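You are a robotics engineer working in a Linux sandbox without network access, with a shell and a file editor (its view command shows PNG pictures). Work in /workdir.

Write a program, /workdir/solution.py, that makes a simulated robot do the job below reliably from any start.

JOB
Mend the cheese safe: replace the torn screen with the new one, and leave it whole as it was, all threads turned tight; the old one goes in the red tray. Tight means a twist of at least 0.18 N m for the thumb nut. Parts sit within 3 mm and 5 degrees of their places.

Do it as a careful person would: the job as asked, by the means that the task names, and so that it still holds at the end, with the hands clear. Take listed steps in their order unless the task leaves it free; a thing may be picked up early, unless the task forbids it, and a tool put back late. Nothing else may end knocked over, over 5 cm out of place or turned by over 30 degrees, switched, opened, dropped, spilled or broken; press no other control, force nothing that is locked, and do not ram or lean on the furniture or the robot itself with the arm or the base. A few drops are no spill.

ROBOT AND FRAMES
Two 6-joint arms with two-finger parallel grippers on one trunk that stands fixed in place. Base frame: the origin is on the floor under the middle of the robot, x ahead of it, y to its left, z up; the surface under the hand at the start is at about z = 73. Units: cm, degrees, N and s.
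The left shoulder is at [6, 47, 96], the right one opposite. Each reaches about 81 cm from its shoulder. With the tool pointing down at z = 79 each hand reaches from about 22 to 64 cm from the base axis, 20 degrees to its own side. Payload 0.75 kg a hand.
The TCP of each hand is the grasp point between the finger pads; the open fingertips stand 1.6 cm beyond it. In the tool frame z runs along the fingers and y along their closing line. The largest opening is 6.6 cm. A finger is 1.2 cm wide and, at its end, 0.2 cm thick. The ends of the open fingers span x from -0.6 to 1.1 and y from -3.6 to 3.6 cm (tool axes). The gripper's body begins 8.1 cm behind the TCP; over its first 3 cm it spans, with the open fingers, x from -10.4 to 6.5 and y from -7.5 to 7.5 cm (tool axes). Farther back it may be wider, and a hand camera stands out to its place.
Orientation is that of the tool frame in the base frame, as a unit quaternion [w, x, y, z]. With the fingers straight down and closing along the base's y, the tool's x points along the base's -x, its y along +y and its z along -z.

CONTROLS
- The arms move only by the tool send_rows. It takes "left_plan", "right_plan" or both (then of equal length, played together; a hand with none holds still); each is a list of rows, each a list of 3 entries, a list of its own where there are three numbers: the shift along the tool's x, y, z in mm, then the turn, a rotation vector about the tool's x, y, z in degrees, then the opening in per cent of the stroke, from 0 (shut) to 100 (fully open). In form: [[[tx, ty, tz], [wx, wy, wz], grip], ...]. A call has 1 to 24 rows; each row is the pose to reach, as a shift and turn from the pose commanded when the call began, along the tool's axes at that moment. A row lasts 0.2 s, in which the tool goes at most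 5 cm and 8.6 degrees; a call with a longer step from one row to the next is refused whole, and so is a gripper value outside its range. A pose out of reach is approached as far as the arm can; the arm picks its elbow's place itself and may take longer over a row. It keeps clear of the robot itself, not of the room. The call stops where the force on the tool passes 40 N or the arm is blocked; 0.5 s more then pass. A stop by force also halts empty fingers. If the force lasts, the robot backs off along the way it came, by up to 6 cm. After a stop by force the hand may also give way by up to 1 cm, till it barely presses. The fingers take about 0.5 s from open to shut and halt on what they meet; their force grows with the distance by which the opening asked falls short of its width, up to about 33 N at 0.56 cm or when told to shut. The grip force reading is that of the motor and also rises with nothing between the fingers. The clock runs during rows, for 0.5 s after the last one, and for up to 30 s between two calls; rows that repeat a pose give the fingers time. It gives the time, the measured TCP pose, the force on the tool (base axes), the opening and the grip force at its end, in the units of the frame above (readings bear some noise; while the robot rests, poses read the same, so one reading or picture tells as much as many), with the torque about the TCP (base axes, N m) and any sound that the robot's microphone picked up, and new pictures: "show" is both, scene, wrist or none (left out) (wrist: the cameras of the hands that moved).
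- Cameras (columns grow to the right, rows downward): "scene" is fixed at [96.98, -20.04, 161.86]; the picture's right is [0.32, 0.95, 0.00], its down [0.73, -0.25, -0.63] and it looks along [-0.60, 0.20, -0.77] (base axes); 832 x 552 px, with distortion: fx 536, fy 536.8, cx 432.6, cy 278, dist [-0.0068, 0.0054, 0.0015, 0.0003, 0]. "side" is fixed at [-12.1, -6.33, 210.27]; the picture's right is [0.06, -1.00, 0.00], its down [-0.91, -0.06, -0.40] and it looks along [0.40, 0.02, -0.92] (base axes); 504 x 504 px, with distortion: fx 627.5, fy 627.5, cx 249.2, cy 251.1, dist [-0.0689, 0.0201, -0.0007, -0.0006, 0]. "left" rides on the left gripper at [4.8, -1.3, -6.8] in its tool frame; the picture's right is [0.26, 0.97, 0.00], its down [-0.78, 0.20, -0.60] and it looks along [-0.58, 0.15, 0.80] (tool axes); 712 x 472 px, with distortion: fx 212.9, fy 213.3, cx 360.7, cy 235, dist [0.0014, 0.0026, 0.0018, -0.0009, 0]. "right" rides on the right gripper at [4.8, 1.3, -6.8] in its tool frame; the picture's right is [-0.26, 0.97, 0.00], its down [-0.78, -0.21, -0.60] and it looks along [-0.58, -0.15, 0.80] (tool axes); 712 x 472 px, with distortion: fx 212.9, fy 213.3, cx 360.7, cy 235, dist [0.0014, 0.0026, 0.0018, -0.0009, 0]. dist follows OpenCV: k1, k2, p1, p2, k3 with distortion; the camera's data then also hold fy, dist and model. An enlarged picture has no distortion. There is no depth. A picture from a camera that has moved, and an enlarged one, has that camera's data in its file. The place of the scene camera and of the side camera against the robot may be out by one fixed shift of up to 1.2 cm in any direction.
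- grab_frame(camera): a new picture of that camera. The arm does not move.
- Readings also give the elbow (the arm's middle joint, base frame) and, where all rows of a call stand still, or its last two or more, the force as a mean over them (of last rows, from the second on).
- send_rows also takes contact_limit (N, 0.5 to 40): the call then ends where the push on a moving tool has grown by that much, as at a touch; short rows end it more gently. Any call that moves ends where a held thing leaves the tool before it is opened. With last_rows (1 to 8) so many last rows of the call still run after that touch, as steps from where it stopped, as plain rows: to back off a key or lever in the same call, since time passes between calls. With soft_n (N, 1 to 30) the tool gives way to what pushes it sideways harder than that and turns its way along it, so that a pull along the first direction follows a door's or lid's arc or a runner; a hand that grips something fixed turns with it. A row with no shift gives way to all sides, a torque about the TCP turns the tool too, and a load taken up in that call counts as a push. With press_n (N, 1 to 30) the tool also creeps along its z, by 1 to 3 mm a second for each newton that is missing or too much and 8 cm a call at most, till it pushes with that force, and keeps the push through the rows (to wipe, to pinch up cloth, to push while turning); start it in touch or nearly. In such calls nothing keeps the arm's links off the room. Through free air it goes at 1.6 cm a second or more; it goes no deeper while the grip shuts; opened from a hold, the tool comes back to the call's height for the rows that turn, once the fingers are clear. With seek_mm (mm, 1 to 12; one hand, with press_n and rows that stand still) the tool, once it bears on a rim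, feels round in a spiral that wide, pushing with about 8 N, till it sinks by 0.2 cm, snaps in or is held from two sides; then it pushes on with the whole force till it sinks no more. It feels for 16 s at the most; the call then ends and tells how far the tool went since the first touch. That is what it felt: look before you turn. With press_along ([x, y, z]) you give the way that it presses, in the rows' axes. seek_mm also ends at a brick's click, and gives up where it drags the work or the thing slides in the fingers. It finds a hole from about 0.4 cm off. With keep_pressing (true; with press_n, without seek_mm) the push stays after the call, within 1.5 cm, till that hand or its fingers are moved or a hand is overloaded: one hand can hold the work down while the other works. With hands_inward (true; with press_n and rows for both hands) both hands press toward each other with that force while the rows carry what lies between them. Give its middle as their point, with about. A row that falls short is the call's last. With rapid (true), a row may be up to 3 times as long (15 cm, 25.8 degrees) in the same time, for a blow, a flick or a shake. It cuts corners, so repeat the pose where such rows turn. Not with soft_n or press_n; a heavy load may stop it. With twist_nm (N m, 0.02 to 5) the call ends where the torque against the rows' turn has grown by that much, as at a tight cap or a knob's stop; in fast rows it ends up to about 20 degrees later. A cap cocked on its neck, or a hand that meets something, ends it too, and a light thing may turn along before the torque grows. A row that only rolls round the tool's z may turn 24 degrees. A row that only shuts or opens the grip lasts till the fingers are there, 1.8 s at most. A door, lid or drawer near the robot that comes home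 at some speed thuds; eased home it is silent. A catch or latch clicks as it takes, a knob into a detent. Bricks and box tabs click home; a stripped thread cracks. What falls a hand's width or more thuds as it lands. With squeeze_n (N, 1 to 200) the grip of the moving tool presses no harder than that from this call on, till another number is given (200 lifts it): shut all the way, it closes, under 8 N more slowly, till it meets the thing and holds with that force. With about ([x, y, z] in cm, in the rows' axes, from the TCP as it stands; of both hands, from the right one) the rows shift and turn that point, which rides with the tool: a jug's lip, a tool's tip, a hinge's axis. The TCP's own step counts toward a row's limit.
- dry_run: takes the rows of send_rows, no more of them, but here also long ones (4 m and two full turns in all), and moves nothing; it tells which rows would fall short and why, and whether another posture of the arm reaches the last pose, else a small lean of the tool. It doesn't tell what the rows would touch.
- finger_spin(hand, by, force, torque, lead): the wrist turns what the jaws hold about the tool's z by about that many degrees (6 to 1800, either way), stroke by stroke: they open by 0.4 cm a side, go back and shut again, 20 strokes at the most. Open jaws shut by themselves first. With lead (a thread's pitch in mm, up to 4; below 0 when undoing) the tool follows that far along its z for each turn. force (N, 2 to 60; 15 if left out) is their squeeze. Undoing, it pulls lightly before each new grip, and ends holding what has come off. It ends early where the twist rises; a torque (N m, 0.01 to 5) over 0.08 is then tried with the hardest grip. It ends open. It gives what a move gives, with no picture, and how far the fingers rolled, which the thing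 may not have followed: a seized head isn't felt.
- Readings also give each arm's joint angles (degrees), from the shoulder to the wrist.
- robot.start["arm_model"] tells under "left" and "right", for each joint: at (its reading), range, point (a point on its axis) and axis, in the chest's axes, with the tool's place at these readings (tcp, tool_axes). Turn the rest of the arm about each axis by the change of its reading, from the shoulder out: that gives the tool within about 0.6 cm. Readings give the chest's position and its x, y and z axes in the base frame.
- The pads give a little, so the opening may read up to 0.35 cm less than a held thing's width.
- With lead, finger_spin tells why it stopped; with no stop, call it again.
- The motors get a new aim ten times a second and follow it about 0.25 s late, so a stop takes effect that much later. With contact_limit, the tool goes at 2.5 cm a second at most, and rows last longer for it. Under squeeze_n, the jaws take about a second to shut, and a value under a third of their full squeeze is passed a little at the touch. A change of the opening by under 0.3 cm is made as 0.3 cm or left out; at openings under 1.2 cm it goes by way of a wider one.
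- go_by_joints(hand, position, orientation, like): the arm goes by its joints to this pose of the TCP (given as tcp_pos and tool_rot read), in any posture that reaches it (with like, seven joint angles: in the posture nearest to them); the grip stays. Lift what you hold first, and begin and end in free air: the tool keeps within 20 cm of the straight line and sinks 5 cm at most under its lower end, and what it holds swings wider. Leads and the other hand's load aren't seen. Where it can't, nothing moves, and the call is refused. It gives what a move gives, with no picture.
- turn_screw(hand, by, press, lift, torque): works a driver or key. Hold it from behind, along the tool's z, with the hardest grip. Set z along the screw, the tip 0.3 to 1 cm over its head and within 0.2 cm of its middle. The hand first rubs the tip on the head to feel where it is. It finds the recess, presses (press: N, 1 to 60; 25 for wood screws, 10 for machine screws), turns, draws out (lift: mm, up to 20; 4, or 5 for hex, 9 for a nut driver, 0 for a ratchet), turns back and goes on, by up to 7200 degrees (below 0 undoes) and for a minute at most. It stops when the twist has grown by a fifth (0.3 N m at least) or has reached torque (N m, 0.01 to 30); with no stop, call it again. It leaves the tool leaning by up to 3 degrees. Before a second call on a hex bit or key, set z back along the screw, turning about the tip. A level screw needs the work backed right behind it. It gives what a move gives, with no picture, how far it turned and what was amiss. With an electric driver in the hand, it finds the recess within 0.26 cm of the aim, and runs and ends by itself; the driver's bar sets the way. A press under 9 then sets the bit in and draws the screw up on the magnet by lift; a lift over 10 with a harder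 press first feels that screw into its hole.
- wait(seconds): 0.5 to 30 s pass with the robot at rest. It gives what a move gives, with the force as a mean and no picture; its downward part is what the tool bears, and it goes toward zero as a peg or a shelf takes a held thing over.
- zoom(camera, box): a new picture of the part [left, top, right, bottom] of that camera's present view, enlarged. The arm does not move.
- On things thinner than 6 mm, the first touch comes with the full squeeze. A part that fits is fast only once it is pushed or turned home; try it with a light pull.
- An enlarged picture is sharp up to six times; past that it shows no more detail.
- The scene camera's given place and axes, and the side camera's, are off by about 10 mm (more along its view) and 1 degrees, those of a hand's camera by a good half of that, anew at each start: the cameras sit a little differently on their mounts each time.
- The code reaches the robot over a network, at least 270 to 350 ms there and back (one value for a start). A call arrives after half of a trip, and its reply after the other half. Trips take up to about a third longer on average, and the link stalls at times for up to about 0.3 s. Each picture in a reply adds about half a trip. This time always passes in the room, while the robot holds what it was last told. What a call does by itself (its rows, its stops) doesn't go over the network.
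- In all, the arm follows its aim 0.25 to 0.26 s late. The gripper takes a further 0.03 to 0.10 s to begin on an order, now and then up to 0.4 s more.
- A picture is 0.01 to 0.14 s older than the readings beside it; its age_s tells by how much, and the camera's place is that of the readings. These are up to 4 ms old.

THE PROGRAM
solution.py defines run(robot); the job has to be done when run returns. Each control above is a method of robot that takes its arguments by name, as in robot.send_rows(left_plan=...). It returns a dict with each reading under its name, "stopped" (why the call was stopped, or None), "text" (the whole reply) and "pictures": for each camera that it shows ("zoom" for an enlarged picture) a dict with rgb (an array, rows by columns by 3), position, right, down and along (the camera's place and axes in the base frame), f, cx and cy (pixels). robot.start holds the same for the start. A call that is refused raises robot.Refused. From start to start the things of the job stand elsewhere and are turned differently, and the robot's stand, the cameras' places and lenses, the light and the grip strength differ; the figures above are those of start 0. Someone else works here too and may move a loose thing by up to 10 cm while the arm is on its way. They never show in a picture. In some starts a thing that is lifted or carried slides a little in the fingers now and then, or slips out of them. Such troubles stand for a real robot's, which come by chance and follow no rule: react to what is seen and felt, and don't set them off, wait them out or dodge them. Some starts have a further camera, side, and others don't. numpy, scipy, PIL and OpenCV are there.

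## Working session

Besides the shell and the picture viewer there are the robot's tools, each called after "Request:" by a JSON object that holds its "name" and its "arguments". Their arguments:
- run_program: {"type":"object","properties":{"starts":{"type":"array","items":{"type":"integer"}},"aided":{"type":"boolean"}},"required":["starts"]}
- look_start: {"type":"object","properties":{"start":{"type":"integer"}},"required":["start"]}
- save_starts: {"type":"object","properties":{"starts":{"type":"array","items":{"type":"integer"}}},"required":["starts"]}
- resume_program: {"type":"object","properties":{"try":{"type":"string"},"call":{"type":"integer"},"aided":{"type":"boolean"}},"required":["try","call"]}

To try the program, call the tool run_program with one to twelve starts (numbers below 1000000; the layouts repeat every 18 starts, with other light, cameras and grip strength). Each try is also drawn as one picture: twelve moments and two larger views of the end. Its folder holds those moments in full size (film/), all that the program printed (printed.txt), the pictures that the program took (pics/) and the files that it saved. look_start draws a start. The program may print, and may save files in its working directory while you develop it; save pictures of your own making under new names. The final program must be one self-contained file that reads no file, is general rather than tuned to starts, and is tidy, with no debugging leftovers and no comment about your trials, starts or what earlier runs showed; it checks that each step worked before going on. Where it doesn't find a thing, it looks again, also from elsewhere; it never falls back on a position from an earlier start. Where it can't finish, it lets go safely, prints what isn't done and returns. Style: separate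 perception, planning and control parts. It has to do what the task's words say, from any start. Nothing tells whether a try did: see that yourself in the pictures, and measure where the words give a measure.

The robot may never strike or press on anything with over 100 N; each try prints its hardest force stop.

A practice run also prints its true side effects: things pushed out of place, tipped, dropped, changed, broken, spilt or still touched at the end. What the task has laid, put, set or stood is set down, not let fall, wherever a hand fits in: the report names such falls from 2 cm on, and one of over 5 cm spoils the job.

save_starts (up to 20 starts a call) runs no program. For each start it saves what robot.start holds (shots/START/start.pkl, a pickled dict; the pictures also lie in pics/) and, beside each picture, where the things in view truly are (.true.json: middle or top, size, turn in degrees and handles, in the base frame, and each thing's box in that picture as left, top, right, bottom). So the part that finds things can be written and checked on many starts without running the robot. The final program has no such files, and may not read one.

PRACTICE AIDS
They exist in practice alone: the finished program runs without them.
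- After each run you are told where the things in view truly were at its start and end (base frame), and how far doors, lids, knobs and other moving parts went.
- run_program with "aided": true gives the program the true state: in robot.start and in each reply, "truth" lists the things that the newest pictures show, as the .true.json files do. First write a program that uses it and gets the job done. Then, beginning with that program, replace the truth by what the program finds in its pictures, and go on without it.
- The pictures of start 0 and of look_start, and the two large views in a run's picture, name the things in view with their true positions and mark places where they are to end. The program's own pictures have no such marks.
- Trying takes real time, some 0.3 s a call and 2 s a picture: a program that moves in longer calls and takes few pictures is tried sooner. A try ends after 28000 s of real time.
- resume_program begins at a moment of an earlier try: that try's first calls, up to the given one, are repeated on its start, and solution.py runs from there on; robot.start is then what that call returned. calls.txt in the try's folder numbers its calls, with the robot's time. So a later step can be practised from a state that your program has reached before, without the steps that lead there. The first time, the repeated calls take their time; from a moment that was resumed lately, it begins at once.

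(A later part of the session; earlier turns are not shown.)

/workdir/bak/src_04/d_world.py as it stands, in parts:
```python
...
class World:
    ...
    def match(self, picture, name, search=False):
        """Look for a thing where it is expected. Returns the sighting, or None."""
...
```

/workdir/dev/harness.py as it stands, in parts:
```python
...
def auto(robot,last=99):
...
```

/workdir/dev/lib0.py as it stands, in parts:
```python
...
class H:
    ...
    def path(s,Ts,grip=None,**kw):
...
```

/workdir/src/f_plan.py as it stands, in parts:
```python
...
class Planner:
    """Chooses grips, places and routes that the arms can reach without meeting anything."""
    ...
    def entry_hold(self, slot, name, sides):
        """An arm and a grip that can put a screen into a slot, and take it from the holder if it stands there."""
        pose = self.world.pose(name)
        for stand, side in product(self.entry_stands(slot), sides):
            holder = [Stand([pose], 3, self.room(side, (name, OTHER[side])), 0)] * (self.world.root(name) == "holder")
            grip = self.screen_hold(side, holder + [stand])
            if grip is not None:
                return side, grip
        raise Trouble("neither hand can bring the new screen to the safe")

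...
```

```bash
cd /workdir && sed -i 's/Stand(\[pose\], 3,/Stand(pose, 3,/' src/f_plan.py && cd /tmp/w && timeout 570 python /workdir/dev/t65.py
```

```text
0 036_start180 ('left', 2.1, -20, 0, 0.0) ([-1.0, 0.0, 0.0], 0) ([-1.0, 0.0, 0.0], 0) ('left', -0.0, 0, 0, 0.0)
1 036_start181 ('left', 0.1, -10, 0, 0.0) ([-1.0, 0.0, 0.0], 0) ([-0.8, 0.0, -0.6], 1) ('left', 0.1, -10, 0, 0.0)
2 036_start182 ('left', 1.1, -20, 0, 0.0) ([1.0, 0.0, 0.0], 0) ([1.0, 0.0, 0.0], 0) ('left', 1.1, -20, 0, 0.0)
3 036_start183 ('left', 1.1, -20, 0, 0.0) ([-1.0, 0.0, 0.0], 0) ([-0.8, 0.0, -0.6], 1) ('left', 1.1, -20, 0, 0.0)
4 036_start184 ('left', 0.1, -10, 0, 0.0) ([-1.0, 0.0, 0.0], 0) ([-1.0, 0.0, 0.0], 0) ('left', -0.0, 0, 0, 0.0)
5 036_start185 ('left', 1.2, -35, 0, 0.0) ([-1.0, 0.0, 0.0], 0) ([-1.0, 0.0, 0.0], 0) ('left', -0.0, 0, 0, 0.0)
6 036_start186 ('left', 1.0, 0, 0, 0.0) ([-1.0, 0.0, 0.0], 0) ([-1.0, 0.0, 0.0], 0) ('left', 1.0, 0, 0, 0.0)
8 036_start188 ('left', 0.1, -10, 0, 0.0) ([-1.0, 0.0, 0.0], 0) ([-0.8, 0.0, -0.6], 1) ('left', 0.1, -10, 0, 0.0)
10 036_start190 ('left', -0.0, 0, 0, 0.0) ([-1.0, 0.0, 0.0], 0) ([-1.0, 0.0, 0.0], 0) ('left', -0.0, 0, 0, 0.0)
11 036_start191 ('left', -0.0, 0, 0, 0.0) ([-1.0, 0.0, 0.0], 0) ([-1.0, 0.0, 0.0], 0) ('left', -0.0, 0, 0, 0.0)
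14 036_start194 ('left', 0.1, -10, 0, 0.0) ([-1.0, 0.0, 0.0], 0) ([-0.8, 0.0, -0.6], 1) ('left', 0.1, -10, 0, 0.0)
7 037_start205 ('left', 1.1, -10, 0, 0.0) ([1.0, 0.0, 0.0], 0) ([1.0, 0.0, 0.0], 0) ('left', 1.1, -10, 0, 0.0)
9 037_start207 ('left', 0.1, -15, 0, 0.0) ([-1.0, 0.0, 0.0], 0) ([-0.8, 0.0, -0.6], 1) ('left', 0.1, -15, 0, 0.0)
12 037_start210 ('left', -0.0, 0, 0, 0.0) ([1.0, 0.0, 0.0], 0) ([1.0, 0.0, 0.0], 0) ('left', -0.0, 0, 0, 0.0)
13 037_start211 ('left', 1.1, -10, 0, 0.0) ([-1.0, 0.0, 0.0], 0) ([-0.8, 0.0, -0.6], 1) ('left', 1.1, -10, 0, 0.0)
15 037_start213 ('left', 1.1, -10, 0, 0.0) ([1.0, 0.0, 0.0], 0) ([1.0, 0.0, 0.0], 0) ('left', 1.1, -10, 0, 0.0)
16 037_start214 ('left', 1.0, 0, 0, 0.0) ([-1.0, 0.0, 0.0], 0) ([-1.0, 0.0, 0.0], 0) ('left', 1.0, 0, 0, 0.0)
17 037_start215 ('left', 2.3, -45, 0, 0.7) ([1.0, 0.0, 0.0], 0) ([1.0, 0.0, 0.0], 0) ('left', 0.1, -10, 0, 0.0)
```

```bash
cd /workdir && cat > solution.py <<'E'
import sys; sys.path.insert(0,'/workdir/dev')
from harness import *
def run(robot):
    entry=Planner.entry; n=[0]
    def e(s,*a):
        n[0]+=1
        return None if n[0]==1 else entry(s,*a)
    Planner.entry=e
    auto(robot,7)
E
```

```text
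(no output)
```

Request:
{"name": "run_program", "arguments": {"starts": [325,327,332,338,333,337,341,331], "aided": true}}

```text
start 325: the program ran to its end; ended at 984 s after 469 calls; force stops 0; side effects: none; picture: runs/052_start325/film.png
truly, at the start (base frame, cm): cheese safe middle [47.0, 7.0, 81.8], turned -87.0 degrees; new screen middle [54.6, 33.5, 80.4], turned -86.0 degrees; fly screen middle [47.4, -0.4, 81.6], turned 3.0 degrees; fly screen middle [54.4, 7.4, 81.6], turned -87.0 degrees; fly screen middle [46.7, 14.4, 81.6], turned 3.0 degrees; safe roof middle [47.0, 7.0, 90.2], turned -87.0 degrees; thumb nut middle [38.9, 14.4, 90.0], turned -87.0 degrees; thumb nut middle [55.2, -0.3, 90.0], turned -87.0 degrees; torn screen middle [39.6, 6.7, 81.6], turned -87.0 degrees; scrap tray top [57.3, -19.4, 73.4], turned -68.0 degrees; screen holder middle [54.6, 33.5, 74.5], turned -86.0 degrees
truly, at the end (base frame, cm): cheese safe middle [47.1, 6.8, 81.8], turned -87.0 degrees; new screen middle [39.8, 6.4, 81.6], turned -87.0 degrees; fly screen middle [47.5, -0.6, 81.6], turned 3.0 degrees; fly screen middle [54.4, 7.2, 81.6], turned -87.0 degrees; fly screen middle [46.7, 14.2, 81.6], turned 3.0 degrees; safe roof middle [49.3, 55.0, 75.0], turned -74.0 degrees; thumb nut middle [41.4, 31.1, 73.8], turned 148.0 degrees; thumb nut middle [41.6, -20.6, 73.8], turned -20.0 degrees; torn screen middle [59.3, -18.7, 73.7], turned 22.0 degrees; scrap tray top [57.5, -19.3, 73.4], turned -68.0 degrees; screen holder middle [54.4, 33.5, 74.5], turned -86.0 degrees; red tray middle [57.5, -19.3, 74.2], turned -68.0 degrees

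start 327: the program ran to its end; ended at 909 s after 410 calls; force stops 0; side effects: none; picture: runs/052_start327/film.png
truly, at the start (base frame, cm): cheese safe middle [45.1, -0.1, 81.8], turned -109.0 degrees; new screen middle [57.4, 27.0, 80.4], turned -122.0 degrees; fly screen middle [42.6, -7.1, 81.6], turned -19.0 degrees; fly screen middle [52.1, -2.5, 81.6], turned -109.0 degrees; fly screen middle [47.5, 6.9, 81.6], turned -19.0 degrees; safe roof middle [45.1, -0.1, 90.2], turned -109.0 degrees; thumb nut middle [40.2, 9.7, 90.0], turned -109.0 degrees; thumb nut middle [49.9, -10.0, 90.0], turned -109.0 degrees; torn screen middle [38.1, 2.3, 81.6], turned -109.0 degrees; scrap tray top [58.2, -24.0, 73.4], turned -99.0 degrees; red tray middle [58.2, -24.0, 74.2], turned -99.0 degrees
truly, at the end (base frame, cm): cheese safe middle [45.0, -0.1, 81.8], turned -110.0 degrees; new screen middle [38.0, 2.4, 81.6], turned -110.0 degrees; fly screen middle [42.4, -7.1, 81.6], turned -20.0 degrees; fly screen middle [51.9, -2.7, 81.6], turned -110.0 degrees; fly screen middle [47.5, 6.8, 81.6], turned -20.0 degrees; safe roof middle [42.2, -44.9, 75.0], turned -90.0 degrees; thumb nut middle [42.1, 27.0, 73.8], turned 110.0 degrees; thumb nut middle [42.2, -21.2, 73.8], turned 112.0 degrees; torn screen middle [60.4, -24.0, 73.7], turned -9.0 degrees; scrap tray top [58.6, -24.0, 73.4], turned -99.0 degrees; screen holder middle [57.6, 27.0, 74.5], turned -122.0 degrees; red tray middle [58.6, -24.0, 74.2], turned -99.0 degrees

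start 332: the program ran to its end; ended at 798 s after 377 calls; force stops 0; side effects: none; picture: runs/052_start332/film.png
truly, at the start (base frame, cm): cheese safe middle [40.0, -1.1, 81.8], turned -115.0 degrees; new screen middle [46.1, 29.5, 80.4], turned -110.0 degrees; fly screen middle [36.8, -7.7, 81.6], turned -25.0 degrees; fly screen middle [46.6, -4.2, 81.6], turned -115.0 degrees; fly screen middle [43.1, 5.6, 81.6], turned -25.0 degrees; safe roof middle [40.0, -1.1, 90.2], turned -115.0 degrees; thumb nut middle [36.3, 9.3, 90.0], turned -115.0 degrees; thumb nut middle [43.6, -11.4, 90.0], turned -115.0 degrees; torn screen middle [33.3, 2.1, 81.6], turned -115.0 degrees; scrap tray top [36.9, -25.9, 73.4], turned -108.0 degrees; red tray middle [36.9, -25.9, 74.2], turned -108.0 degrees
truly, at the end (base frame, cm): cheese safe middle [39.9, -1.1, 81.8], turned -116.0 degrees; new screen middle [33.3, 2.1, 81.6], turned -116.0 degrees; fly screen middle [36.7, -7.7, 81.6], turned -26.0 degrees; fly screen middle [46.5, -4.3, 81.6], turned -116.0 degrees; fly screen middle [43.1, 5.6, 81.6], turned -26.0 degrees; safe roof middle [59.7, -37.3, 75.0], turned 165.0 degrees; thumb nut middle [58.3, 28.4, 73.8], turned 140.0 degrees; thumb nut middle [56.0, -19.4, 73.8], turned 99.0 degrees; torn screen middle [36.8, -26.0, 73.7], turned 72.0 degrees; scrap tray top [37.0, -25.7, 73.4], turned -109.0 degrees; red tray middle [37.0, -25.7, 74.2], turned -109.0 degrees; screen holder middle [46.1, 29.5, 74.5], turned -110.0 degrees

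start 338: the program ran to its end; ended at 1070 s after 458 calls; force stops 0; side effects: none; picture: runs/052_start338/film.png
truly, at the start (base frame, cm): cheese safe middle [39.7, 8.4, 81.8], turned -36.0 degrees; new screen middle [28.4, 30.8, 80.4], turned -37.0 degrees; fly screen middle [45.7, 4.0, 81.6], turned 54.0 degrees; fly screen middle [44.0, 14.3, 81.6], turned -36.0 degrees; fly screen middle [33.7, 12.7, 81.6], turned 54.0 degrees; safe roof middle [39.7, 8.4, 90.2], turned -36.0 degrees; thumb nut middle [28.8, 6.7, 90.0], turned -36.0 degrees; thumb nut middle [50.5, 10.0, 90.0], turned -36.0 degrees; torn screen middle [35.3, 2.4, 81.6], turned -36.0 degrees; scrap tray top [64.8, -14.4, 73.4], turned -43.0 degrees; screen holder middle [28.4, 30.8, 74.5], turned -37.0 degrees
truly, at the end (base frame, cm): cheese safe middle [40.2, 9.4, 81.8], turned -37.0 degrees; new screen middle [35.8, 3.5, 81.6], turned -37.0 degrees; fly screen middle [46.1, 5.0, 81.6], turned 53.0 degrees; fly screen middle [44.7, 15.4, 81.6], turned -37.0 degrees; fly screen middle [34.3, 13.9, 81.6], turned 53.0 degrees; safe roof middle [57.4, 29.5, 75.0], turned -30.0 degrees; thumb nut middle [46.0, -16.3, 73.8], turned 113.0 degrees; thumb nut middle [37.4, 39.2, 73.8], turned 116.0 degrees; torn screen middle [65.7, -13.7, 73.7], turned 48.0 degrees; scrap tray top [65.0, -14.1, 73.4], turned -43.0 degrees; screen holder middle [28.3, 30.8, 74.5], turned -37.0 degrees; red tray middle [65.0, -14.1, 74.2], turned -43.0 degrees

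start 333: the program ran to its end; ended at 979 s after 342 calls; force stops 0; side effects: none; picture: runs/052_start333/film.png
truly, at the start (base frame, cm): cheese safe middle [34.1, -3.8, 81.8], turned -80.0 degrees; new screen middle [49.1, 26.8, 80.4], turned -85.0 degrees; fly screen middle [35.4, -11.1, 81.6], turned 10.0 degrees; fly screen middle [41.3, -2.5, 81.6], turned -80.0 degrees; fly screen middle [32.8, 3.5, 81.6], turned 10.0 degrees; safe roof middle [34.1, -3.8, 90.2], turned -80.0 degrees; thumb nut middle [25.1, 2.5, 90.0], turned -80.0 degrees; thumb nut middle [43.0, -10.0, 90.0], turned -80.0 degrees; torn screen middle [26.8, -5.1, 81.6], turned -80.0 degrees; scrap tray top [35.6, -29.2, 73.4], turned -100.0 degrees; screen holder middle [49.1, 26.8, 74.5], turned -85.0 degrees; red tray middle [35.6, -29.2, 74.2], turned -100.0 degrees
truly, at the end (base frame, cm): cheese safe middle [34.1, -3.6, 81.8], turned -81.0 degrees; new screen middle [49.1, 26.8, 80.4], turned -85.0 degrees; fly screen middle [35.3, -10.8, 81.6], turned 9.0 degrees; fly screen middle [41.4, -2.4, 81.6], turned -81.0 degrees; fly screen middle [33.0, 3.7, 81.6], turned 9.0 degrees; safe roof middle [39.4, -15.5, 82.7], turned -87.0 degrees; thumb nut middle [36.5, 19.0, 73.8], turned -166.0 degrees; thumb nut middle [48.3, -44.9, 73.8], turned 97.0 degrees; torn screen middle [26.8, -4.8, 81.6], turned -81.0 degrees; scrap tray top [35.6, -29.3, 73.4], turned -99.0 degrees; screen holder middle [49.1, 26.8, 74.5], turned -85.0 degrees; red tray middle [35.6, -29.3, 74.2], turned -99.0 degrees
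FAILED 4 take off the roof Trouble('the roof was not found')

start 337: the program ran to its end; ended at 982 s after 435 calls; force stops 0; side effects: none; picture: runs/052_start337/film.png
truly, at the start (base frame, cm): cheese safe middle [42.1, 2.7, 81.8], turned -77.0 degrees; new screen middle [47.4, 26.5, 80.4], turned -97.0 degrees; fly screen middle [43.8, -4.5, 81.6], turned 13.0 degrees; fly screen middle [49.3, 4.5, 81.6], turned -77.0 degrees; fly screen middle [40.4, 9.9, 81.6], turned 13.0 degrees; safe roof middle [42.1, 2.7, 90.2], turned -77.0 degrees; thumb nut middle [32.8, 8.5, 90.0], turned -77.0 degrees; thumb nut middle [51.5, -3.0, 90.0], turned -77.0 degrees; torn screen middle [34.9, 1.0, 81.6], turned -77.0 degrees; scrap tray top [41.8, -23.9, 73.4], turned -112.0 degrees; red tray middle [41.8, -23.9, 74.2], turned -112.0 degrees; screen holder middle [47.4, 26.5, 74.5], turned -97.0 degrees
truly, at the end (base frame, cm): cheese safe middle [42.2, 2.8, 81.8], turned -77.0 degrees; new screen middle [35.0, 1.1, 81.6], turned -77.0 degrees; fly screen middle [43.8, -4.4, 81.6], turned 13.0 degrees; fly screen middle [49.3, 4.5, 81.6], turned -77.0 degrees; fly screen middle [40.4, 10.0, 81.6], turned 13.0 degrees; safe roof middle [58.0, 46.7, 75.0], turned -15.0 degrees; thumb nut middle [39.9, 44.6, 73.8], turned -143.0 degrees; thumb nut middle [45.8, -41.1, 73.8], turned 32.0 degrees; torn screen middle [41.6, -24.1, 73.7], turned 69.0 degrees; scrap tray top [42.0, -23.6, 73.4], turned -112.0 degrees; red tray middle [42.0, -23.6, 74.2], turned -112.0 degrees; screen holder middle [47.3, 26.5, 74.5], turned -97.0 degrees

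start 341: the program ran to its end; ended at 908 s after 414 calls; force stops 0; side effects: none; picture: runs/052_start341/film.png
truly, at the start (base frame, cm): cheese safe middle [41.4, 2.9, 81.8], turned -81.0 degrees; new screen middle [58.4, 6.0, 80.4], turned -93.0 degrees; fly screen middle [42.6, -4.4, 81.6], turned 9.0 degrees; fly screen middle [48.8, 4.1, 81.6], turned -81.0 degrees; fly screen middle [40.3, 10.2, 81.6], turned 9.0 degrees; safe roof middle [41.4, 2.9, 90.2], turned -81.0 degrees; thumb nut middle [32.6, 9.4, 90.0], turned -81.0 degrees; thumb nut middle [50.3, -3.5, 90.0], turned -81.0 degrees; torn screen middle [34.1, 1.8, 81.6], turned -81.0 degrees; scrap tray top [48.0, -38.8, 73.4], turned 128.0 degrees; screen holder middle [58.4, 6.0, 74.5], turned -93.0 degrees; red tray middle [48.0, -38.8, 74.2], turned 128.0 degrees
truly, at the end (base frame, cm): cheese safe middle [41.0, 3.0, 81.8], turned -83.0 degrees; new screen middle [33.6, 2.1, 81.6], turned -82.0 degrees; fly screen middle [42.0, -4.3, 81.6], turned 7.0 degrees; fly screen middle [48.3, 4.1, 81.6], turned -83.0 degrees; fly screen middle [40.0, 10.4, 81.6], turned 8.0 degrees; safe roof middle [41.9, 26.8, 75.0], turned -90.0 degrees; thumb nut middle [58.0, 26.8, 73.8], turned -140.0 degrees; thumb nut middle [43.8, -19.2, 73.8], turned -10.0 degrees; torn screen middle [49.9, -37.7, 73.7], turned 38.0 degrees; scrap tray top [48.3, -38.6, 73.4], turned 128.0 degrees; screen holder middle [58.4, 6.0, 74.5], turned -92.0 degrees; red tray middle [48.3, -38.6, 74.2], turned 128.0 degrees

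start 331: the program ran to its end; ended at 1432 s after 660 calls; force stops 0; side effects: none; picture: runs/052_start331/film.png
truly, at the start (base frame, cm): cheese safe middle [42.9, 3.6, 81.8], turned -69.0 degrees; new screen middle [50.7, 31.7, 80.4], turned -74.0 degrees; fly screen middle [45.5, -3.3, 81.6], turned 21.0 degrees; fly screen middle [49.9, 6.2, 81.6], turned -69.0 degrees; fly screen middle [40.3, 10.5, 81.6], turned 21.0 degrees; safe roof middle [42.9, 3.6, 90.2], turned -69.0 degrees; thumb nut middle [33.0, 8.1, 90.0], turned -69.0 degrees; thumb nut middle [52.9, -0.9, 90.0], turned -69.0 degrees; torn screen middle [36.0, 1.0, 81.6], turned -69.0 degrees; scrap tray top [46.3, -22.8, 73.4], turned -103.0 degrees; red tray middle [46.3, -22.8, 74.2], turned -103.0 degrees; screen holder middle [50.7, 31.7, 74.5], turned -74.0 degrees
truly, at the end (base frame, cm): cheese safe middle [43.0, 3.4, 81.8], turned -68.0 degrees; new screen middle [36.1, 0.6, 81.6], turned -68.0 degrees; fly screen middle [45.7, -3.4, 81.6], turned 22.0 degrees; fly screen middle [49.9, 6.2, 81.6], turned -68.0 degrees; fly screen middle [40.2, 10.2, 81.6], turned 22.0 degrees; safe roof middle [46.5, 52.5, 75.0], turned 14.0 degrees; thumb nut middle [38.1, 28.7, 73.8], turned -46.0 degrees; thumb nut middle [50.1, -39.2, 73.8], turned 69.0 degrees; torn screen middle [47.2, -22.5, 73.7], turned -12.0 degrees; scrap tray top [45.6, -22.6, 73.4], turned -102.0 degrees; red tray middle [45.6, -22.6, 74.2], turned -102.0 degrees; screen holder middle [50.6, 31.7, 74.5], turned -74.0 degrees
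```

```bash
cd /workdir; cp bak/solution_051.py solution.py; sed -n '/== 4/,$p' runs/052_start333/log.txt | grep -v "^     see" | cut -c1-260 | head -30; sed -n '/== 4/,$p' runs/052_start333/log.txt | cut -c1-200 | head -24; for s in 325 327 332 338 337 341 331; do echo $s $(grep -c "felt new" runs/052_start$s/log.txt) $(grep SETBACK runs/052_start$s/log.txt | cut -c1-110); done
```

```text
== 4 take off the roof n176 t412.8 real 752
ck 4 176
n176 t412.8 take roof right 57.47 0
n186 t431.5 grasp roof right 2.69 31.5
n191 t438.1 park roof [ 60.   -31.    72.88]
  !! call 192 send_rows {'stopped': 'stopped in row 7 (right hand): the held thing left the tool; the commanded pose is now the measured one'}
n192 t440.8 SETBACK Stopped('the right arm stopped in row 7 (right hand): the held thing left the tool; the commanded pose is now the measured one')
n229 t561.6 SETBACK Trouble('the roof was not found')
n269 t708.2 SETBACK Trouble('the roof was not found')
n307 t858.4 SETBACK Trouble('the roof was not found')
n341 t967.5 SETBACK Trouble('the roof was not found')
Traceback (most recent call last):
  File "/workdir/dev/harness.py", line 110, in play
    try: job.attempt(step,*args) if hasattr(job,'attempt') else step(*args)
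         ~~~~~~~~~~~^^^^^^^^^^^^
  File "/workdir/src/i_job.py", line 55, in attempt
    self.find_again(name)
    ~~~~~~~~~~~~~~~^^^^^^
  File "/workdir/src/i_job.py", line 107, in find_again
    self.find_near(name, inv(world.pose("table")) @ last)
    ~~~~~~~~~~~~~~^^^^^^^^^^^^^^^^^^^^^^^^^^^^^^^^^^^^^^^
  File "/workdir/src/i_job.py", line 121, in find_near
    self.find(name, ROOFED_SAFE if roofed else shape, areas, spread, [footing(last, shape, level)])
    ~~~~~~~~~^^^^^^^^^^^^^^^^^^^^^^^^^^^^^^^^^^^^^^^^^^^^^^^^^^^^^^^^^^^^^^^^^^^^^^^^^^^^^^^^^^^^^^
  File "/workdir/src/h_crew.py", line 73, in find
    raise Trouble(f"the {name} was not found")
core.Trouble: the roof was not found

== 4 take off the roof n176 t412.8 real 752
ck 4 176
n176 t412.8 take roof right 57.47 0
     see 181 right safe 0.75 12 [ 0.08  0.06  0.01  0.04 -0.05  0.03] chi 0.2
     see 181 right roof 0.97 332 [ 0.02 -0.01 -0.09 -0.01  0.13  0.24] chi 1.4
     see 183 right safe 0.90 18 [ 0.02  0.04  0.01  0.02 -0.02 -0.03] chi 0.0
     see 183 right roof 0.96 396 [ 0.03 -0.04 -0.03 -0.    0.07 -0.02] chi 0.8
     see 185 right safe 0.90 18 [-0.02 -0.   -0.   -0.01  0.01  0.07] chi 0.0
     see 185 right roof 0.91 398 [ 0.   -0.02 -0.02  0.    0.06 -0.09] chi 1.0
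n186 t431.5 grasp roof right 2.69 31.5
     see 187 right roof 0.90 351 [-0.   -0.05 -0.01  0.1   0.03 -0.02] chi 0.1
     see 190 right roof 0.91 365 [ 0.02  0.   -0.    0.16 -0.08  0.04] chi 0.1
n191 t438.1 park roof [ 60.   -31.    72.88]
  !! call 192 send_rows {'stopped': 'stopped in row 7 (right hand): the held thing left the tool; the commanded pose is now the measured one'}
n192 t440.8 SETBACK Stopped('the right arm stopped in row 7 (right hand): the held thing left the tool; the commanded pose is now the measured one')
     see 195 right roof 0.39 57 [ 0.62  0.47  0.49  8.24 -8.39 -3.97] chi 3.0
     see 195 right roof 0.50 69 [  2.52   4.9    0.31 -12.94 -10.45 -21.13] chi 15.2
     see 195 right roof 0.50 65 [ -0.23   5.18   0.26 -11.79 -13.47   8.36] chi 12.3
     see 195 right roof 0.26 32 [-0.22  0.58 -0.33  5.01  1.74  0.28] chi 0.8
     see 195 right roof 0.37 54 [ 0.23  0.87  0.7  14.77 -9.94 25.83] chi 11.1
     see 195 right roof 0.28 33 [-0.51  0.51 -0.17  5.44  6.57 22.26] chi 4.8
     see 195 right roof 0.30 66 [-3.28  7.56 -1.06 20.58 12.58  4.9 ] chi 29.1
     see 195 right roof 0.30 57 [ 2.63  7.7  -1.64  3.79  9.69 -8.11] chi 25.9
     see 195 right roof 0.19 36 [-3.86  1.94  0.59 10.12 28.94  6.37] chi 20.5
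325 7 n269 t615.6 SETBACK Stopped('the left arm stopped in row 1 (left hand): the held thing left the tool; the comm
327 8
332 8
338 7 n134 t356.5 SETBACK Stopped('the left arm stopped in row 5 (left hand): the held thing left the tool; the comm
337 14
341 9
331 59 n540 t1197.9 SETBACK Trouble('the new screen would not go into its place')
```

View /workdir/runs/052_start333/film.png

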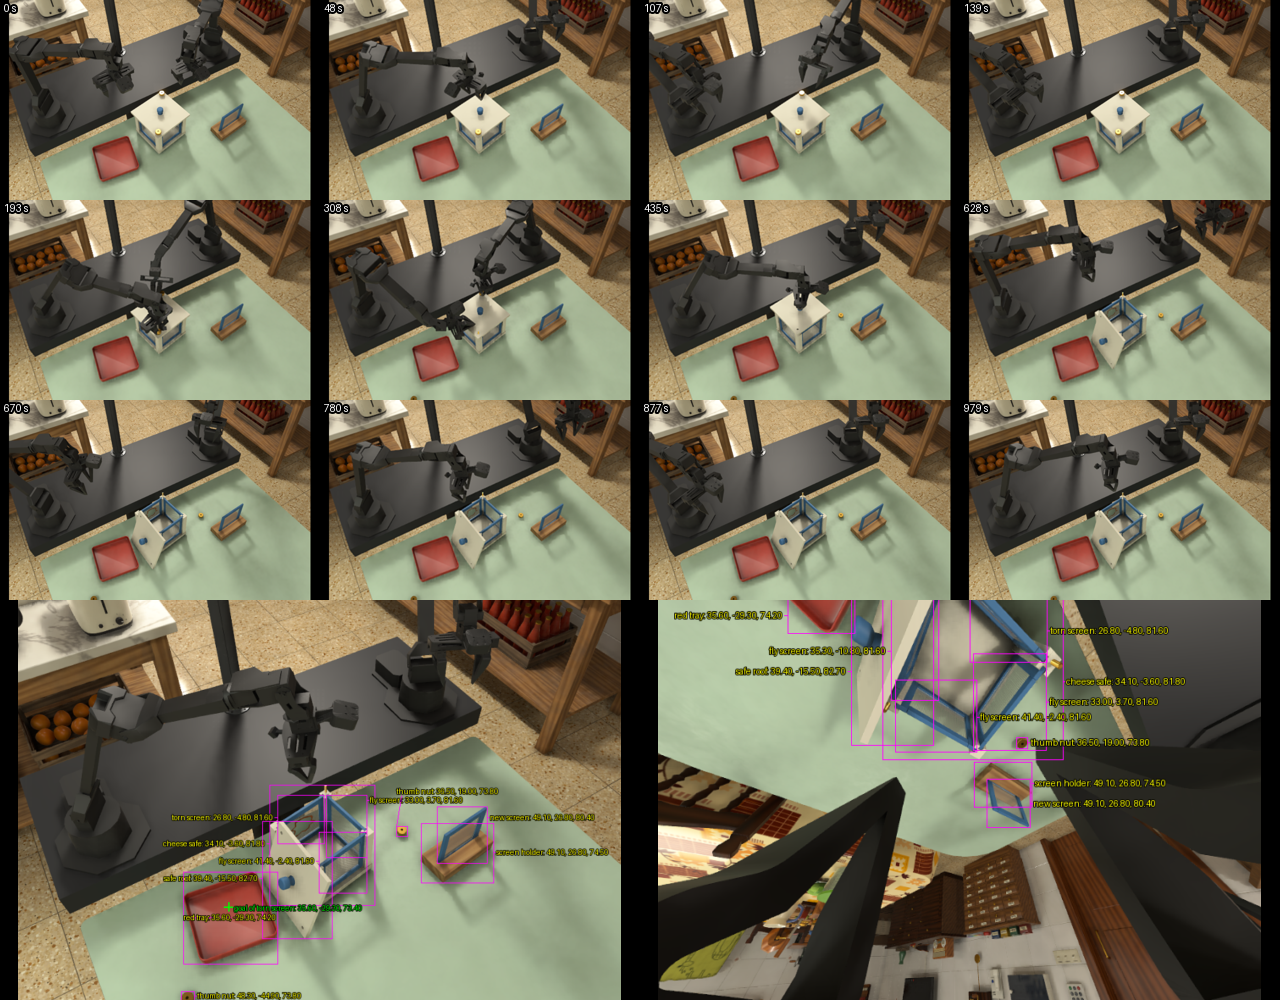

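```bash
cd /workdir && python - <<'E'
import re,glob
n=0
for f in sorted(glob.glob('runs/0[345]*_start*/log.txt')):
    if f[5:8] not in('034','035','036','037','038','041','052','031','032','030'): continue
    t=open(f).read()
    if 'resume' in t: continue
    n+=1; last=None
    for l in t.split('\n'):
        m=re.match(r'n\d+ t\S+ grasp (.*?) (left|right)',l)
        if m: last=m[1]
        if l.startswith('=='): step=l[3:36]
        if '!! call' in l and 'left the tool' in l: print(f[5:17],last,'|',step,'|','ok' if '== end' in t else 'FAIL')
print(n)
E
sed -n 60,135p src/b_shapes.py; cat src/e_search.py
```

```text
030_start0/l second nut | 9 screw the second nut back on n5 | ok
030_start1/l roof | 8 put the roof back n397 t857.1 r | ok
030_start12/ first nut | 2 take off the first nut n66 t125 | ok
030_start12/ first nut | 2 take off the first nut n66 t125 | ok
030_start17/ first nut | 10 screw the first nut back on n5 | ok
030_start8/l second nut | 9 screw the second nut back on n3 | ok
030_start8/l second nut | 9 screw the second nut back on n3 | ok
030_start8/l first nut | 10 screw the first nut back on n6 | ok
032_start28/ second nut | 3 take off the second nut n162 t3 | ok
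032_start28/ second nut | 3 take off the second nut n162 t3 | ok
032_start31/ roof | 4 take off the roof n220 t518.2 r | FAIL
034_start113 torn screen | 5 pull out the torn screen n235 t | ok
034_start114 second nut | 3 take off the second nut n157 t3 | ok
034_start114 second nut | 3 take off the second nut n157 t3 | ok
034_start114 roof | 4 take off the roof n272 t630.7 r | ok
034_start122 second nut | 9 screw the second nut back on n4 | ok
036_start183 first nut | 10 screw the first nut back on n5 | ok
036_start185 roof | 8 put the roof back n364 t795.8 r | ok
036_start191 torn screen | 5 pull out the torn screen n212 t | ok
036_start196 first nut | 2 take off the first nut n66 t120 | FAIL
037_start198 second nut | 9 screw the second nut back on n5 | ok
037_start201 second nut | 9 screw the second nut back on n4 | ok
037_start205 roof | 8 put the roof back n578 t1287.6  | ok
037_start207 second nut | 3 take off the second nut n124 t2 | ok
037_start207 second nut | 3 take off the second nut n124 t2 | ok
037_start207 second nut | 9 screw the second nut back on n4 | ok
038_start230 roof | 8 put the roof back n604 t1403.6  | ok
041_start218 roof | 4 take off the roof n209 t528.3 r | ok
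041_start230 second nut | 9 screw the second nut back on n4 | FAIL
041_start235 first nut | 2 take off the first nut n66 t146 | ok
052_start325 roof | 4 take off the roof n258 t595.6 r | ok
052_start333 roof | 4 take off the roof n176 t412.8 r | FAIL
052_start338 first nut | 2 take off the first nut n66 t141 | ok
94
def moved(solids, pose):
    return [solid.moved(pose) for solid in solids]


def span(half):
    return -half, half


def marks(colour, weight, points):
    """Places where a thing shows a colour or, with a negative weight, does not."""
    return [(*point, colour, weight / len(points)) for point in points]


def ring(half, height, count=4):
    return [apply(frame(rot_z(turn)), (half, along, height)) for turn in (0, 90, 180, 270)
            for along in np.linspace(-half, half, count, endpoint=False)]


def extent(shape):
    """A shape's half width and height."""
    top = np.vstack([solid.corners for solid in shape.bulk]).max(0)
    return top[:2].max(), top[2]


def resting(solids, rotation):
    """The pose in which a body, turned so, rests on the ground with its middle over the origin."""
    corners = np.vstack([solid.corners for solid in solids]) @ rotation.T
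    low, high = corners.min(0), corners.max(0)
    return frame(rotation, (*-(low + high)[:2] / 2, -low[2]))


def finger_section(side, opening, back, swell=0.0):
    return [[x, side * (opening / 2 + y), FINGER_END - back]
            for x in (-0.23 - 0.324 * back - swell, 0.78 + 0.205 * back + swell)
            for y in (0.01 + 0.085 * back - swell, 0.17 + 0.433 * back + swell)]


@lru_cache(maxsize=None)
def hand(opening):
    """A hand in its tool frame."""
    def finger(side, tip, root, swell=0.0, colour=None):
        return Solid(finger_section(side, opening, tip, swell) + finger_section(side, opening, root, swell), colour)

    seen = [part for side in (-1, 1) for part in (finger(side, 0, 2.6, colour="black"), finger(side, 2.2, 7, 0.1))]
    bulk = [part for side in (-1, 1) for part in (finger(side, 0, 4), finger(side, 4, 9.7, 0.4))]
    return Shape(seen, bulk + HAND_BODY, [])


# What a thing looks like, what must not be hit, the colours by which its place is found, and the poses that it may
# have at such a place.
Shape = namedtuple("Shape", "solids bulk marks rests",
                   defaults=[[frame(rot_z(turn)) for turn in (0, 15, -15, 30, -30, 45)]])
NOTHING = Shape([], [], [])

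TABLE_HEIGHT = 73.0
TABLE = Shape([], [box((0, 100), span(85), (-20, 0))], [])
ROBOT_BEAM = box((-15, 17), span(60), (60, 90))
FINGER_END, WIDEST = 1.62, 6.6
PADS = shift(0.27, 0, 1.0)
HAND_BODY = [Solid([[x, y, z] for x, z in ((3, -9), (3, -7.4), (5.6, -6.1), (6.6, -7.6), (6.2, -9))
                    for y in span(2.6)]),
             box((-4, 3.5), span(7.5), (-15, -8.1)), box((-11.8, -4), span(2.8), (-15, -8.1)),
             box(span(3.5), span(3.5), (-24, -15))]

# A nut's, the roof's and a screen's frames have their origin in the middle of the underside.
NUT_WIDTH, NUT_MIDDLE, PITCH, THREAD = 2.6, 1.1, 0.1, 0.6
NUT = Shape([turned([(1.22, 0.55), (1.3, 0.62), (1.3, 1.53), (1.22, 1.6)], "brass"),
             turned([(0.68, 0), (0.68, 0.6)], "brass"), turned([(0.31, 1.59), (0.31, 1.6)], "hollow")],
            [box(span(1.2), span(1.2), (0, 1.6))],
            marks("brass", 1, [(0, 0, 1.2), *ring(0.5, 1.2, 1)]) + marks("brass", -1, ring(2.8, 1.2, 2)))
NUT = NUT._replace(rests=[resting(NUT.solids, rot_z(turn) @ rot([0, slant, 0])) for slant, turns in
                          ((0, 1), (180, 1), (90, 8), (38, 8)) for turn in range(0, 45 * turns, 45)])

KNOB_WIDTH, KNOB_MIDDLE = 2.7, 3.1
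ROOF = Shape([box(span(9.6), span(9.6), (0, 1), "white"), box(span(9.6), span(9.6), (0.99, 1), "white"),
              turned([(1.1, 2.2), (1.35, 2.45), (1.35, 3.7), (1.1, 4.0)], "blue"), turned([(1.1, 1), (0.9, 2.3)])],
# ======================================================================== perception: searching the table

GRID = np.stack(np.meshgrid(np.arange(0.0, 101), np.arange(-85.0, 86), indexing="ij"), -1)
AHEAD = GRID[..., 0] > 18


def cells_at(height):
    return np.dstack([GRID, np.full(GRID.shape[:2], height)])


def seen_from_above(picture, camera, height):
    """A picture's colours over the grid at some height; black where it shows nothing."""
    points = apply(inv(camera), cells_at(height))
    pixels = picture.project(points)
    return picture.colours(pixels) * (picture.inside(pixels, 1) & (points[..., 2] > 2))[..., None]


def tint(rgb):
    return (rgb + 3) / (rgb.sum(-1, keepdims=True) + 9)


class Survey:
    """A picture laid over the table, for finding things by their colours and for finding free room."""

    def __init__(self, world, picture, sought=None):
        self.picture, self.camera = picture, world.pose(picture.camera + " camera")
        self.height = world.pose("table")[2, 3]
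        self.known = [part for name, thing in world.things.items() if thing.shape.solids and world.root(name) != sought
                      for part in moved(thing.shape.bulk, world.pose(name))]
        middle = seen_from_above(picture, self.camera, self.height)[40:80, 45:125].reshape(-1, 3)
        middle = middle[~is_black(middle)]
        self.table = np.median(middle, 0) if len(middle) > 200 else np.zeros(3)

    def is_table(self, rgb):
        shade = rgb.sum(-1) / (self.table.sum() + 1)
        return (norm(tint(rgb) - tint(self.table), axis=-1) < 0.022) & (shade > 0.45) & (shade < 1.6)

    def mask(self, colour, height):
        """Where the grid shows a colour at some height, apart from the things that are known."""
        rgb = seen_from_above(self.picture, self.camera, self.height + height)
        if colour == "pale":
            shown = is_white(rgb) & ~self.is_table(rgb)
        else:
            shown = self.is_table(rgb) if colour == "table" else COLOURS[colour](rgb)
        shown[shown] = ~hidden(self.known, self.camera[:3, 3], cells_at(self.height + height)[shown])
        return np.float32(shown)

    def best_place(self, shape, allowed, level):
        """The score and the place, at some level over the table, at which a thing's marks fit best."""
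        masks = {key: self.mask(key[0], level + key[1]) for key in {(colour, z) for _, _, z, colour, _ in shape.marks}}
        masks = {key: np.pad(cv2.GaussianBlur(mask, (0, 0), 0.6), 16) for key, mask in masks.items()}
        found = []
        for yaw in range(-90, 90, 5):
            score = np.zeros(GRID.shape[:2], np.float32)
            for x, y, z, colour, weight in shape.marks:
                row, column = np.round(rot_z(yaw)[:2, :2] @ (x, y) + 16).astype(int)
                score += weight * masks[colour, z][row:row + len(score), column:column + score.shape[1]]
            cell = np.unravel_index(np.argmax(score * allowed), score.shape)
            found.append((float(score[cell]), frame(rot_z(yaw), (*GRID[cell], level))))
        return max(found, key=lambda place: place[0])


def likely_places(surveys, shape, areas):
    """Where the pictures show a thing in the areas given for some levels, the place with the most support first."""
    found = [survey.best_place(shape, area, level) for survey in surveys for level, area in areas.items()]

    def support(place):
        return place[0] ** 3 + sum(score ** 3 for score, pose in found if norm(pose[:3, 3] - place[1][:3, 3]) < 6)

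    places = []
    for score, pose in sorted(found, key=support, reverse=True):
        if score > 0.25 and all(norm(pose[:3, 3] - other[:3, 3]) > 5 for other in places):
            places.append(pose)
    return places


def near(point, distance):
    return norm(GRID - point[:2], axis=-1) < distance


def bare_table(surveys):
    """For each cell of the grid, how far it is from the nearest one not seen to be bare table."""
    bare = np.uint8(np.max([survey.mask("table", 0) for survey in surveys], 0))
    bare = cv2.morphologyEx(bare, cv2.MORPH_CLOSE, np.ones((2, 2), np.uint8))
    return cv2.distanceTransform(np.pad(bare, 1), cv2.DIST_L2, 5)[1:-1, 1:-1]


def inland(bare):
    """For each cell of the grid, how far it is from the table's edge."""
    top = cv2.fillConvexPoly(np.zeros(bare.shape, np.uint8), cv2.convexHull(cv2.findNonZero(np.uint8(bare > 2.5))), 1)
    return cv2.distanceTransform(np.pad(top, 1), cv2.DIST_L2, 5)[1:-1, 1:-1]


def tear_area(world, picture, slot):
    """How much of a tear's red-brown rim a picture shows in the mesh of one of the safe's slots, in square cm."""
    cells = np.stack(np.meshgrid(0, np.arange(-4.8, 4.9, 0.1), np.arange(2.0, 11, 0.1)), -1)[:, 0]
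    pixels = picture.project(apply(world.within(picture.camera + " camera", "safe") @ SLOTS[slot], cells))
    r, g, b = np.moveaxis(picture.colours(pixels), -1, 0)
    redder = cv2.morphologyEx(np.log((r + 8) / (g + 8)), cv2.MORPH_TOPHAT, np.ones((11, 11), np.uint8))
    return 0.01 * ((redder > 0.12) & (r > 1.05 * g) & (g > 1.04 * b) & (r > 30) & picture.inside(pixels)).sum()
```

```bash
cd /workdir && sed -n 85,286p src/d_world.py; grep -n "def footing" -B1 -A12 src/*.py | cut -d- -f3-; grep -n "def alike" -A10 src/*.py | cut -d- -f3-
```

```text
class World:
    """Where the hands, the cameras and the things truly are, as far as the pictures have shown.

    Each thing hangs from a parent at a nominal pose, with an unknown nudge about a pivot. Each arm has unknown
    fixed offsets in its joints, and some play that changes as it moves.
    """
    JOINT_OFFSETS = (1.3, 0.7, 0.7, 3.0, 1.0, 1.8)
    JOINT_PLAY = np.array([0.08, 0.1, 0.12, 0.2, 0.2, 0.2])
    IN_HAND = np.array([0.15, 0.05, 0.15, 0.6, 2.5, 0.6])
    SLID = np.array([0.35, 0.05, 0.35, 0.6, 6.0, 0.6])

    def __init__(self, start):
        self.belief, self.things, self.gains = Belief(), {}, {}
        self.arms = {side: Kinematics(start, side) for side in ("left", "right")}
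        self.joints = {side: arm.home for side, arm in self.arms.items()}
        self.openings = {side: start[side + "_opening"] for side in self.arms}
        self.put("table", None, shift(z=TABLE_HEIGHT), (0, 0, 0.4, 0, 0, 0), TABLE)
        for side in self.arms:
            self.belief.reset(side, self.JOINT_OFFSETS)
            self.belief.reset(side + " play", self.JOINT_PLAY)
        self.cameras = list(start["pictures"])
        for camera, data in start["pictures"].items():
            pose = Picture(camera, data).pose
            if camera in self.arms:
                self.put(camera + " camera", camera, inv(self.arms[camera].tool) @ pose,
                         (0.4, 0.4, 0.6, 0.3, 0.3, 0.3))
            else:
                self.put(camera + " camera", None, pose, (0.9, 0.9, 1.3, 0.8, 0.8, 0.8))

    def put(self, name, parent, pose, spread, shape=None, pivot=None):
        """Begin anew with a thing, at `pose` in its parent's frame."""
        shape = shape or (self.shape(name) if name in self.things else NOTHING)
        pivot = pose if pivot is None else pivot
        self.things[name] = Thing(parent, pivot, inv(pivot) @ pose, shape)
        self.belief.reset(name, spread)

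    def hold(self, name, side, pose, spread):
        """Let a thing go along with a hand from now on, at `pose` in its tool frame."""
        self.put(name, side, pose, spread, pivot=PADS)

    def forget(self, name):
        self.things.pop(name, None)

    def root(self, name):
        """What a thing rests on or in that itself stands on the table or is in a hand."""
        if name in self.arms or self.things[name].parent in ("table", *self.arms):
            return name
        return self.root(self.things[name].parent)

    def held(self, side):
        return [name for name, thing in self.things.items() if thing.parent == side and thing.shape.bulk]

    def reshape(self, name, shape):
        self.things[name] = self.things[name]._replace(shape=shape)

    def moved_to(self, side, joints):
        keep = np.exp(-abs(joints - self.joints[side]).max() / 25 - abs(joints - self.joints[side]) / 4)
        self.belief.fade(side + " play", keep, self.JOINT_PLAY)
        self.joints[side] = joints

    def offsets(self, side, state=None):
        state = self.belief.mean if state is None else state
        return state[self.belief.slots[side]] + state[self.belief.slots[side + " play"]]

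    def pose(self, name, state=None):
        if name is None:
            return np.eye(4)
        state = self.belief.mean if state is None else state
        if name in self.arms:
            return self.arms[name].forward(self.joints[name] + self.offsets(name, state))
        thing = self.things[name]
        return self.pose(thing.parent, state) @ thing.pivot @ nudge(state[self.belief.slots[name]]) @ thing.pose

    def within(self, outer, name, state=None):
        """The pose of one thing in another's frame."""
        return inv(self.pose(outer, state)) @ self.pose(name, state)

    def groups(self, name):
        if name is None:
            return set()
        return {name, name + " play"} if name in self.arms else {name} | self.groups(self.things[name].parent)

    def expect(self, outer, name):
        """The pose of one thing in another's frame, its slopes and its covariance."""
        pose, slopes = self.belief.linearise(lambda state: self.within(outer, name, state),
                                             self.groups(outer) ^ self.groups(name))
        return pose, slopes, slopes @ self.belief.cov @ slopes.T

    def shape(self, name):
        return hand(round(self.openings[name], 2)) if name in self.arms else self.things[name].shape

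    def cover(self, name):
        """The solids with which a thing hides others. The tray is known by its outline but is hollow."""
        return TRAY.bulk if self.shape(name) is TRAY else self.shape(name).solids

    def ground(self, point, without):
        """The height over the table of the top of whatever lies under a point."""
        tops = [0.0]
        for name, thing in self.things.items():
            if thing.shape.solids and without not in (name, self.root(name)) and thing.parent not in self.arms:
                pose = self.within("table", name)
                line = apply(inv(pose), [(*point[:2], 40), (*point[:2], -5)])
                tops += [apply(pose, solid.corners)[:, 2].max() for solid in thing.shape.bulk
                         if solid.hides(line[0], line[1:])[0]]
        return max(tops)

    def landed(self, place, name):
        """A thing's place, lifted on to anything low that lies there."""
        step = self.ground(place[:3, 3], name) - place[2, 3]
        return shift(z=step * (abs(step) < 3.2)) @ place

    def picture(self, camera, data):
        picture = Picture(camera, data, self.gains.get(camera, 1.0))
        if camera in self.arms:
            tool = picture.pose @ inv(self.things[camera + " camera"].pivot)
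            self.moved_to(camera, self.arms[camera].inverse(tool))
        return picture

    def balance(self, picture):
        """Set a camera's white balance by the white roof on the safe."""
        points = ring(2, ROOF_TOP) + ring(4, ROOF_TOP) + ring(6, ROOF_TOP, 8)
        pixels = picture.project(apply(self.within(picture.camera + " camera", "safe"), points))
        samples = picture.rgb[tuple(pixels[picture.inside(pixels)].round().astype(int).T[::-1])]
        samples = samples[samples.min(1) > 0.6 * np.percentile(samples.min(1), 90)] if len(samples) else samples
        if len(samples) >= 10:
            self.gains[picture.camera] = 200 / np.median(samples, 0)
            picture.set_gain(self.gains[picture.camera])

    def observe(self, picture, name, search=False):
        """Look for a thing where it is expected and learn from it. Returns the sighting, or None."""
        camera, solids = picture.camera + " camera", self.shape(name).solids
        expected, slopes, doubt = self.expect(camera, name)
        screens = [(self.within(camera, other), self.cover(other)) for other in [*self.things, *self.arms]
                   if other != name and self.shape(other).solids and not (search and self.root(other) == name)]
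        guesses = [None] + (rough_poses(picture, solids, expected, doubt, screens) if search else [])
        fits = [fit_outline(picture, solids, expected, doubt, screens, guess) for guess in guesses]
        fit = max(filter(None, fits), key=lambda fit: fit.share * fit.count, default=None)
        if fit:
            step = step_of(inv(expected) @ fit.pose)
            surprise = step @ np.linalg.solve(doubt + 1e-8 * np.eye(6), step)
            SEEN(picture, name, fit, step, surprise)
            if fit.share >= 0.5 and surprise < 60:
                self.belief.learn(slopes, step, fit.information)
                return Sighting(fit.share, fit.count, surprise)
        return None

    def best_of(self, name, trials, enough, decline=1.0):
        """Settle on the one of some ways of observing a thing that the pictures bear out best. Returns its sightings.

        The first is favoured, and is taken at once if its sightings are good `enough`. The worth of the later ones
        falls off by `decline` from one to the next.
        """
        before, outcomes = self.belief, []
        for trial in trials:
            self.belief = deepcopy(before)
            seen = trial()
            merit = sum(each.share ** 2 * each.count * np.exp(-each.surprise / 80) for each in seen if each)
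            worth = decline ** len(outcomes) if outcomes else 1.15
            outcomes.append((merit * worth, self.belief, self.things[name], seen))
            if len(outcomes) == 1 and enough(seen):
                break
        _, self.belief, self.things[name], seen = max(outcomes, key=lambda outcome: outcome[0])
        return seen

    def choose(self, name, pictures, guesses, share, decline=1.0):
        """Settle on the best guess at a thing's pose, or on the first if every picture shows a share of its outline.

        Each guess holds the arguments of `put`, or none for the present belief, and tells whether to search round it.
        """
        def trial(*guess):
            if guess[:-1]:
                self.put(name, *guess[:-1])
            return [self.observe(picture, name, guess[-1]) for picture in pictures]

        return self.best_of(name, [partial(trial, *guess) for guess in guesses],
                            lambda seen: all(each and each.share > share for each in seen), decline)

    def recheck(self, picture, name):
        """Observe what a thing stands on, then the thing. If they fit poorly, they or the arm may be farther off."""
        root = self.root(name)

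        def trial(slack, play):
            self.belief.loosen(root, np.multiply(slack, self.belief.spread(root) > 0))
            if picture.camera in self.arms:
                self.belief.loosen(picture.camera + " play", play * self.JOINT_PLAY)
            return [self.observe(picture, each, play > 0) for each in dict.fromkeys((root, name))]

        return self.best_of(name, [partial(trial, on_table(0.12, 0.8), 0), partial(trial, on_table(0.8, 4), 3)],
                            lambda seen: seen[-1] and all(each.share > 0.6 > each.surprise / 40
                                                          for each in seen if each))

    def track_held(self, name, pictures):
        """Follow a held thing, which may have slid or swung round between the pads."""
        side, shape = self.things[name].parent, self.shape(name)
        pose = inv(PADS) @ between_pads(self.within(side, name), shape)
        ways = [(0, self.IN_HAND), (0, self.SLID)]
        ways += [(way * swing, self.IN_HAND) for swing in (6, 12, 20, 30, 45, 60) for way in (-1, 1)]
        return self.choose(name, pictures, [(side, PADS @ frame(rot([0, swing, 0])) @ pose, spread, shape, PADS,
                                             spread is not self.IN_HAND) for swing, spread in ways], 0.65, 0.975)



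src/d_world.py:74:def footing(pose, shape, level):
    """The upright frame at some level under the middle of a thing, however that lies."""
    middle = apply(pose, (0, 0, extent(shape)[1] / 2))
    return frame(rot_z(heading(pose[:3, 1]) - 90), (*middle[:2], level))


def alike(first, second, shape):
    """Whether two poses of a thing are turned the same way, as far as that can be seen."""
    change = inv(first) @ second
    return tilt(change) < 15 if shape is NUT else norm(turn_of(change)) < 10


class World:
src/d_world.py:80:def alike(first, second, shape):
    """Whether two poses of a thing are turned the same way, as far as that can be seen."""
    change = inv(first) @ second
    return tilt(change) < 15 if shape is NUT else norm(turn_of(change)) < 10


class World:
    """Where the hands, the cameras and the things truly are, as far as the pictures have shown.

    Each thing hangs from a parent at a nominal pose, with an unknown nudge about a pivot. Each arm has unknown
    fixed offsets in its joints, and some play that changes as it moves.
```

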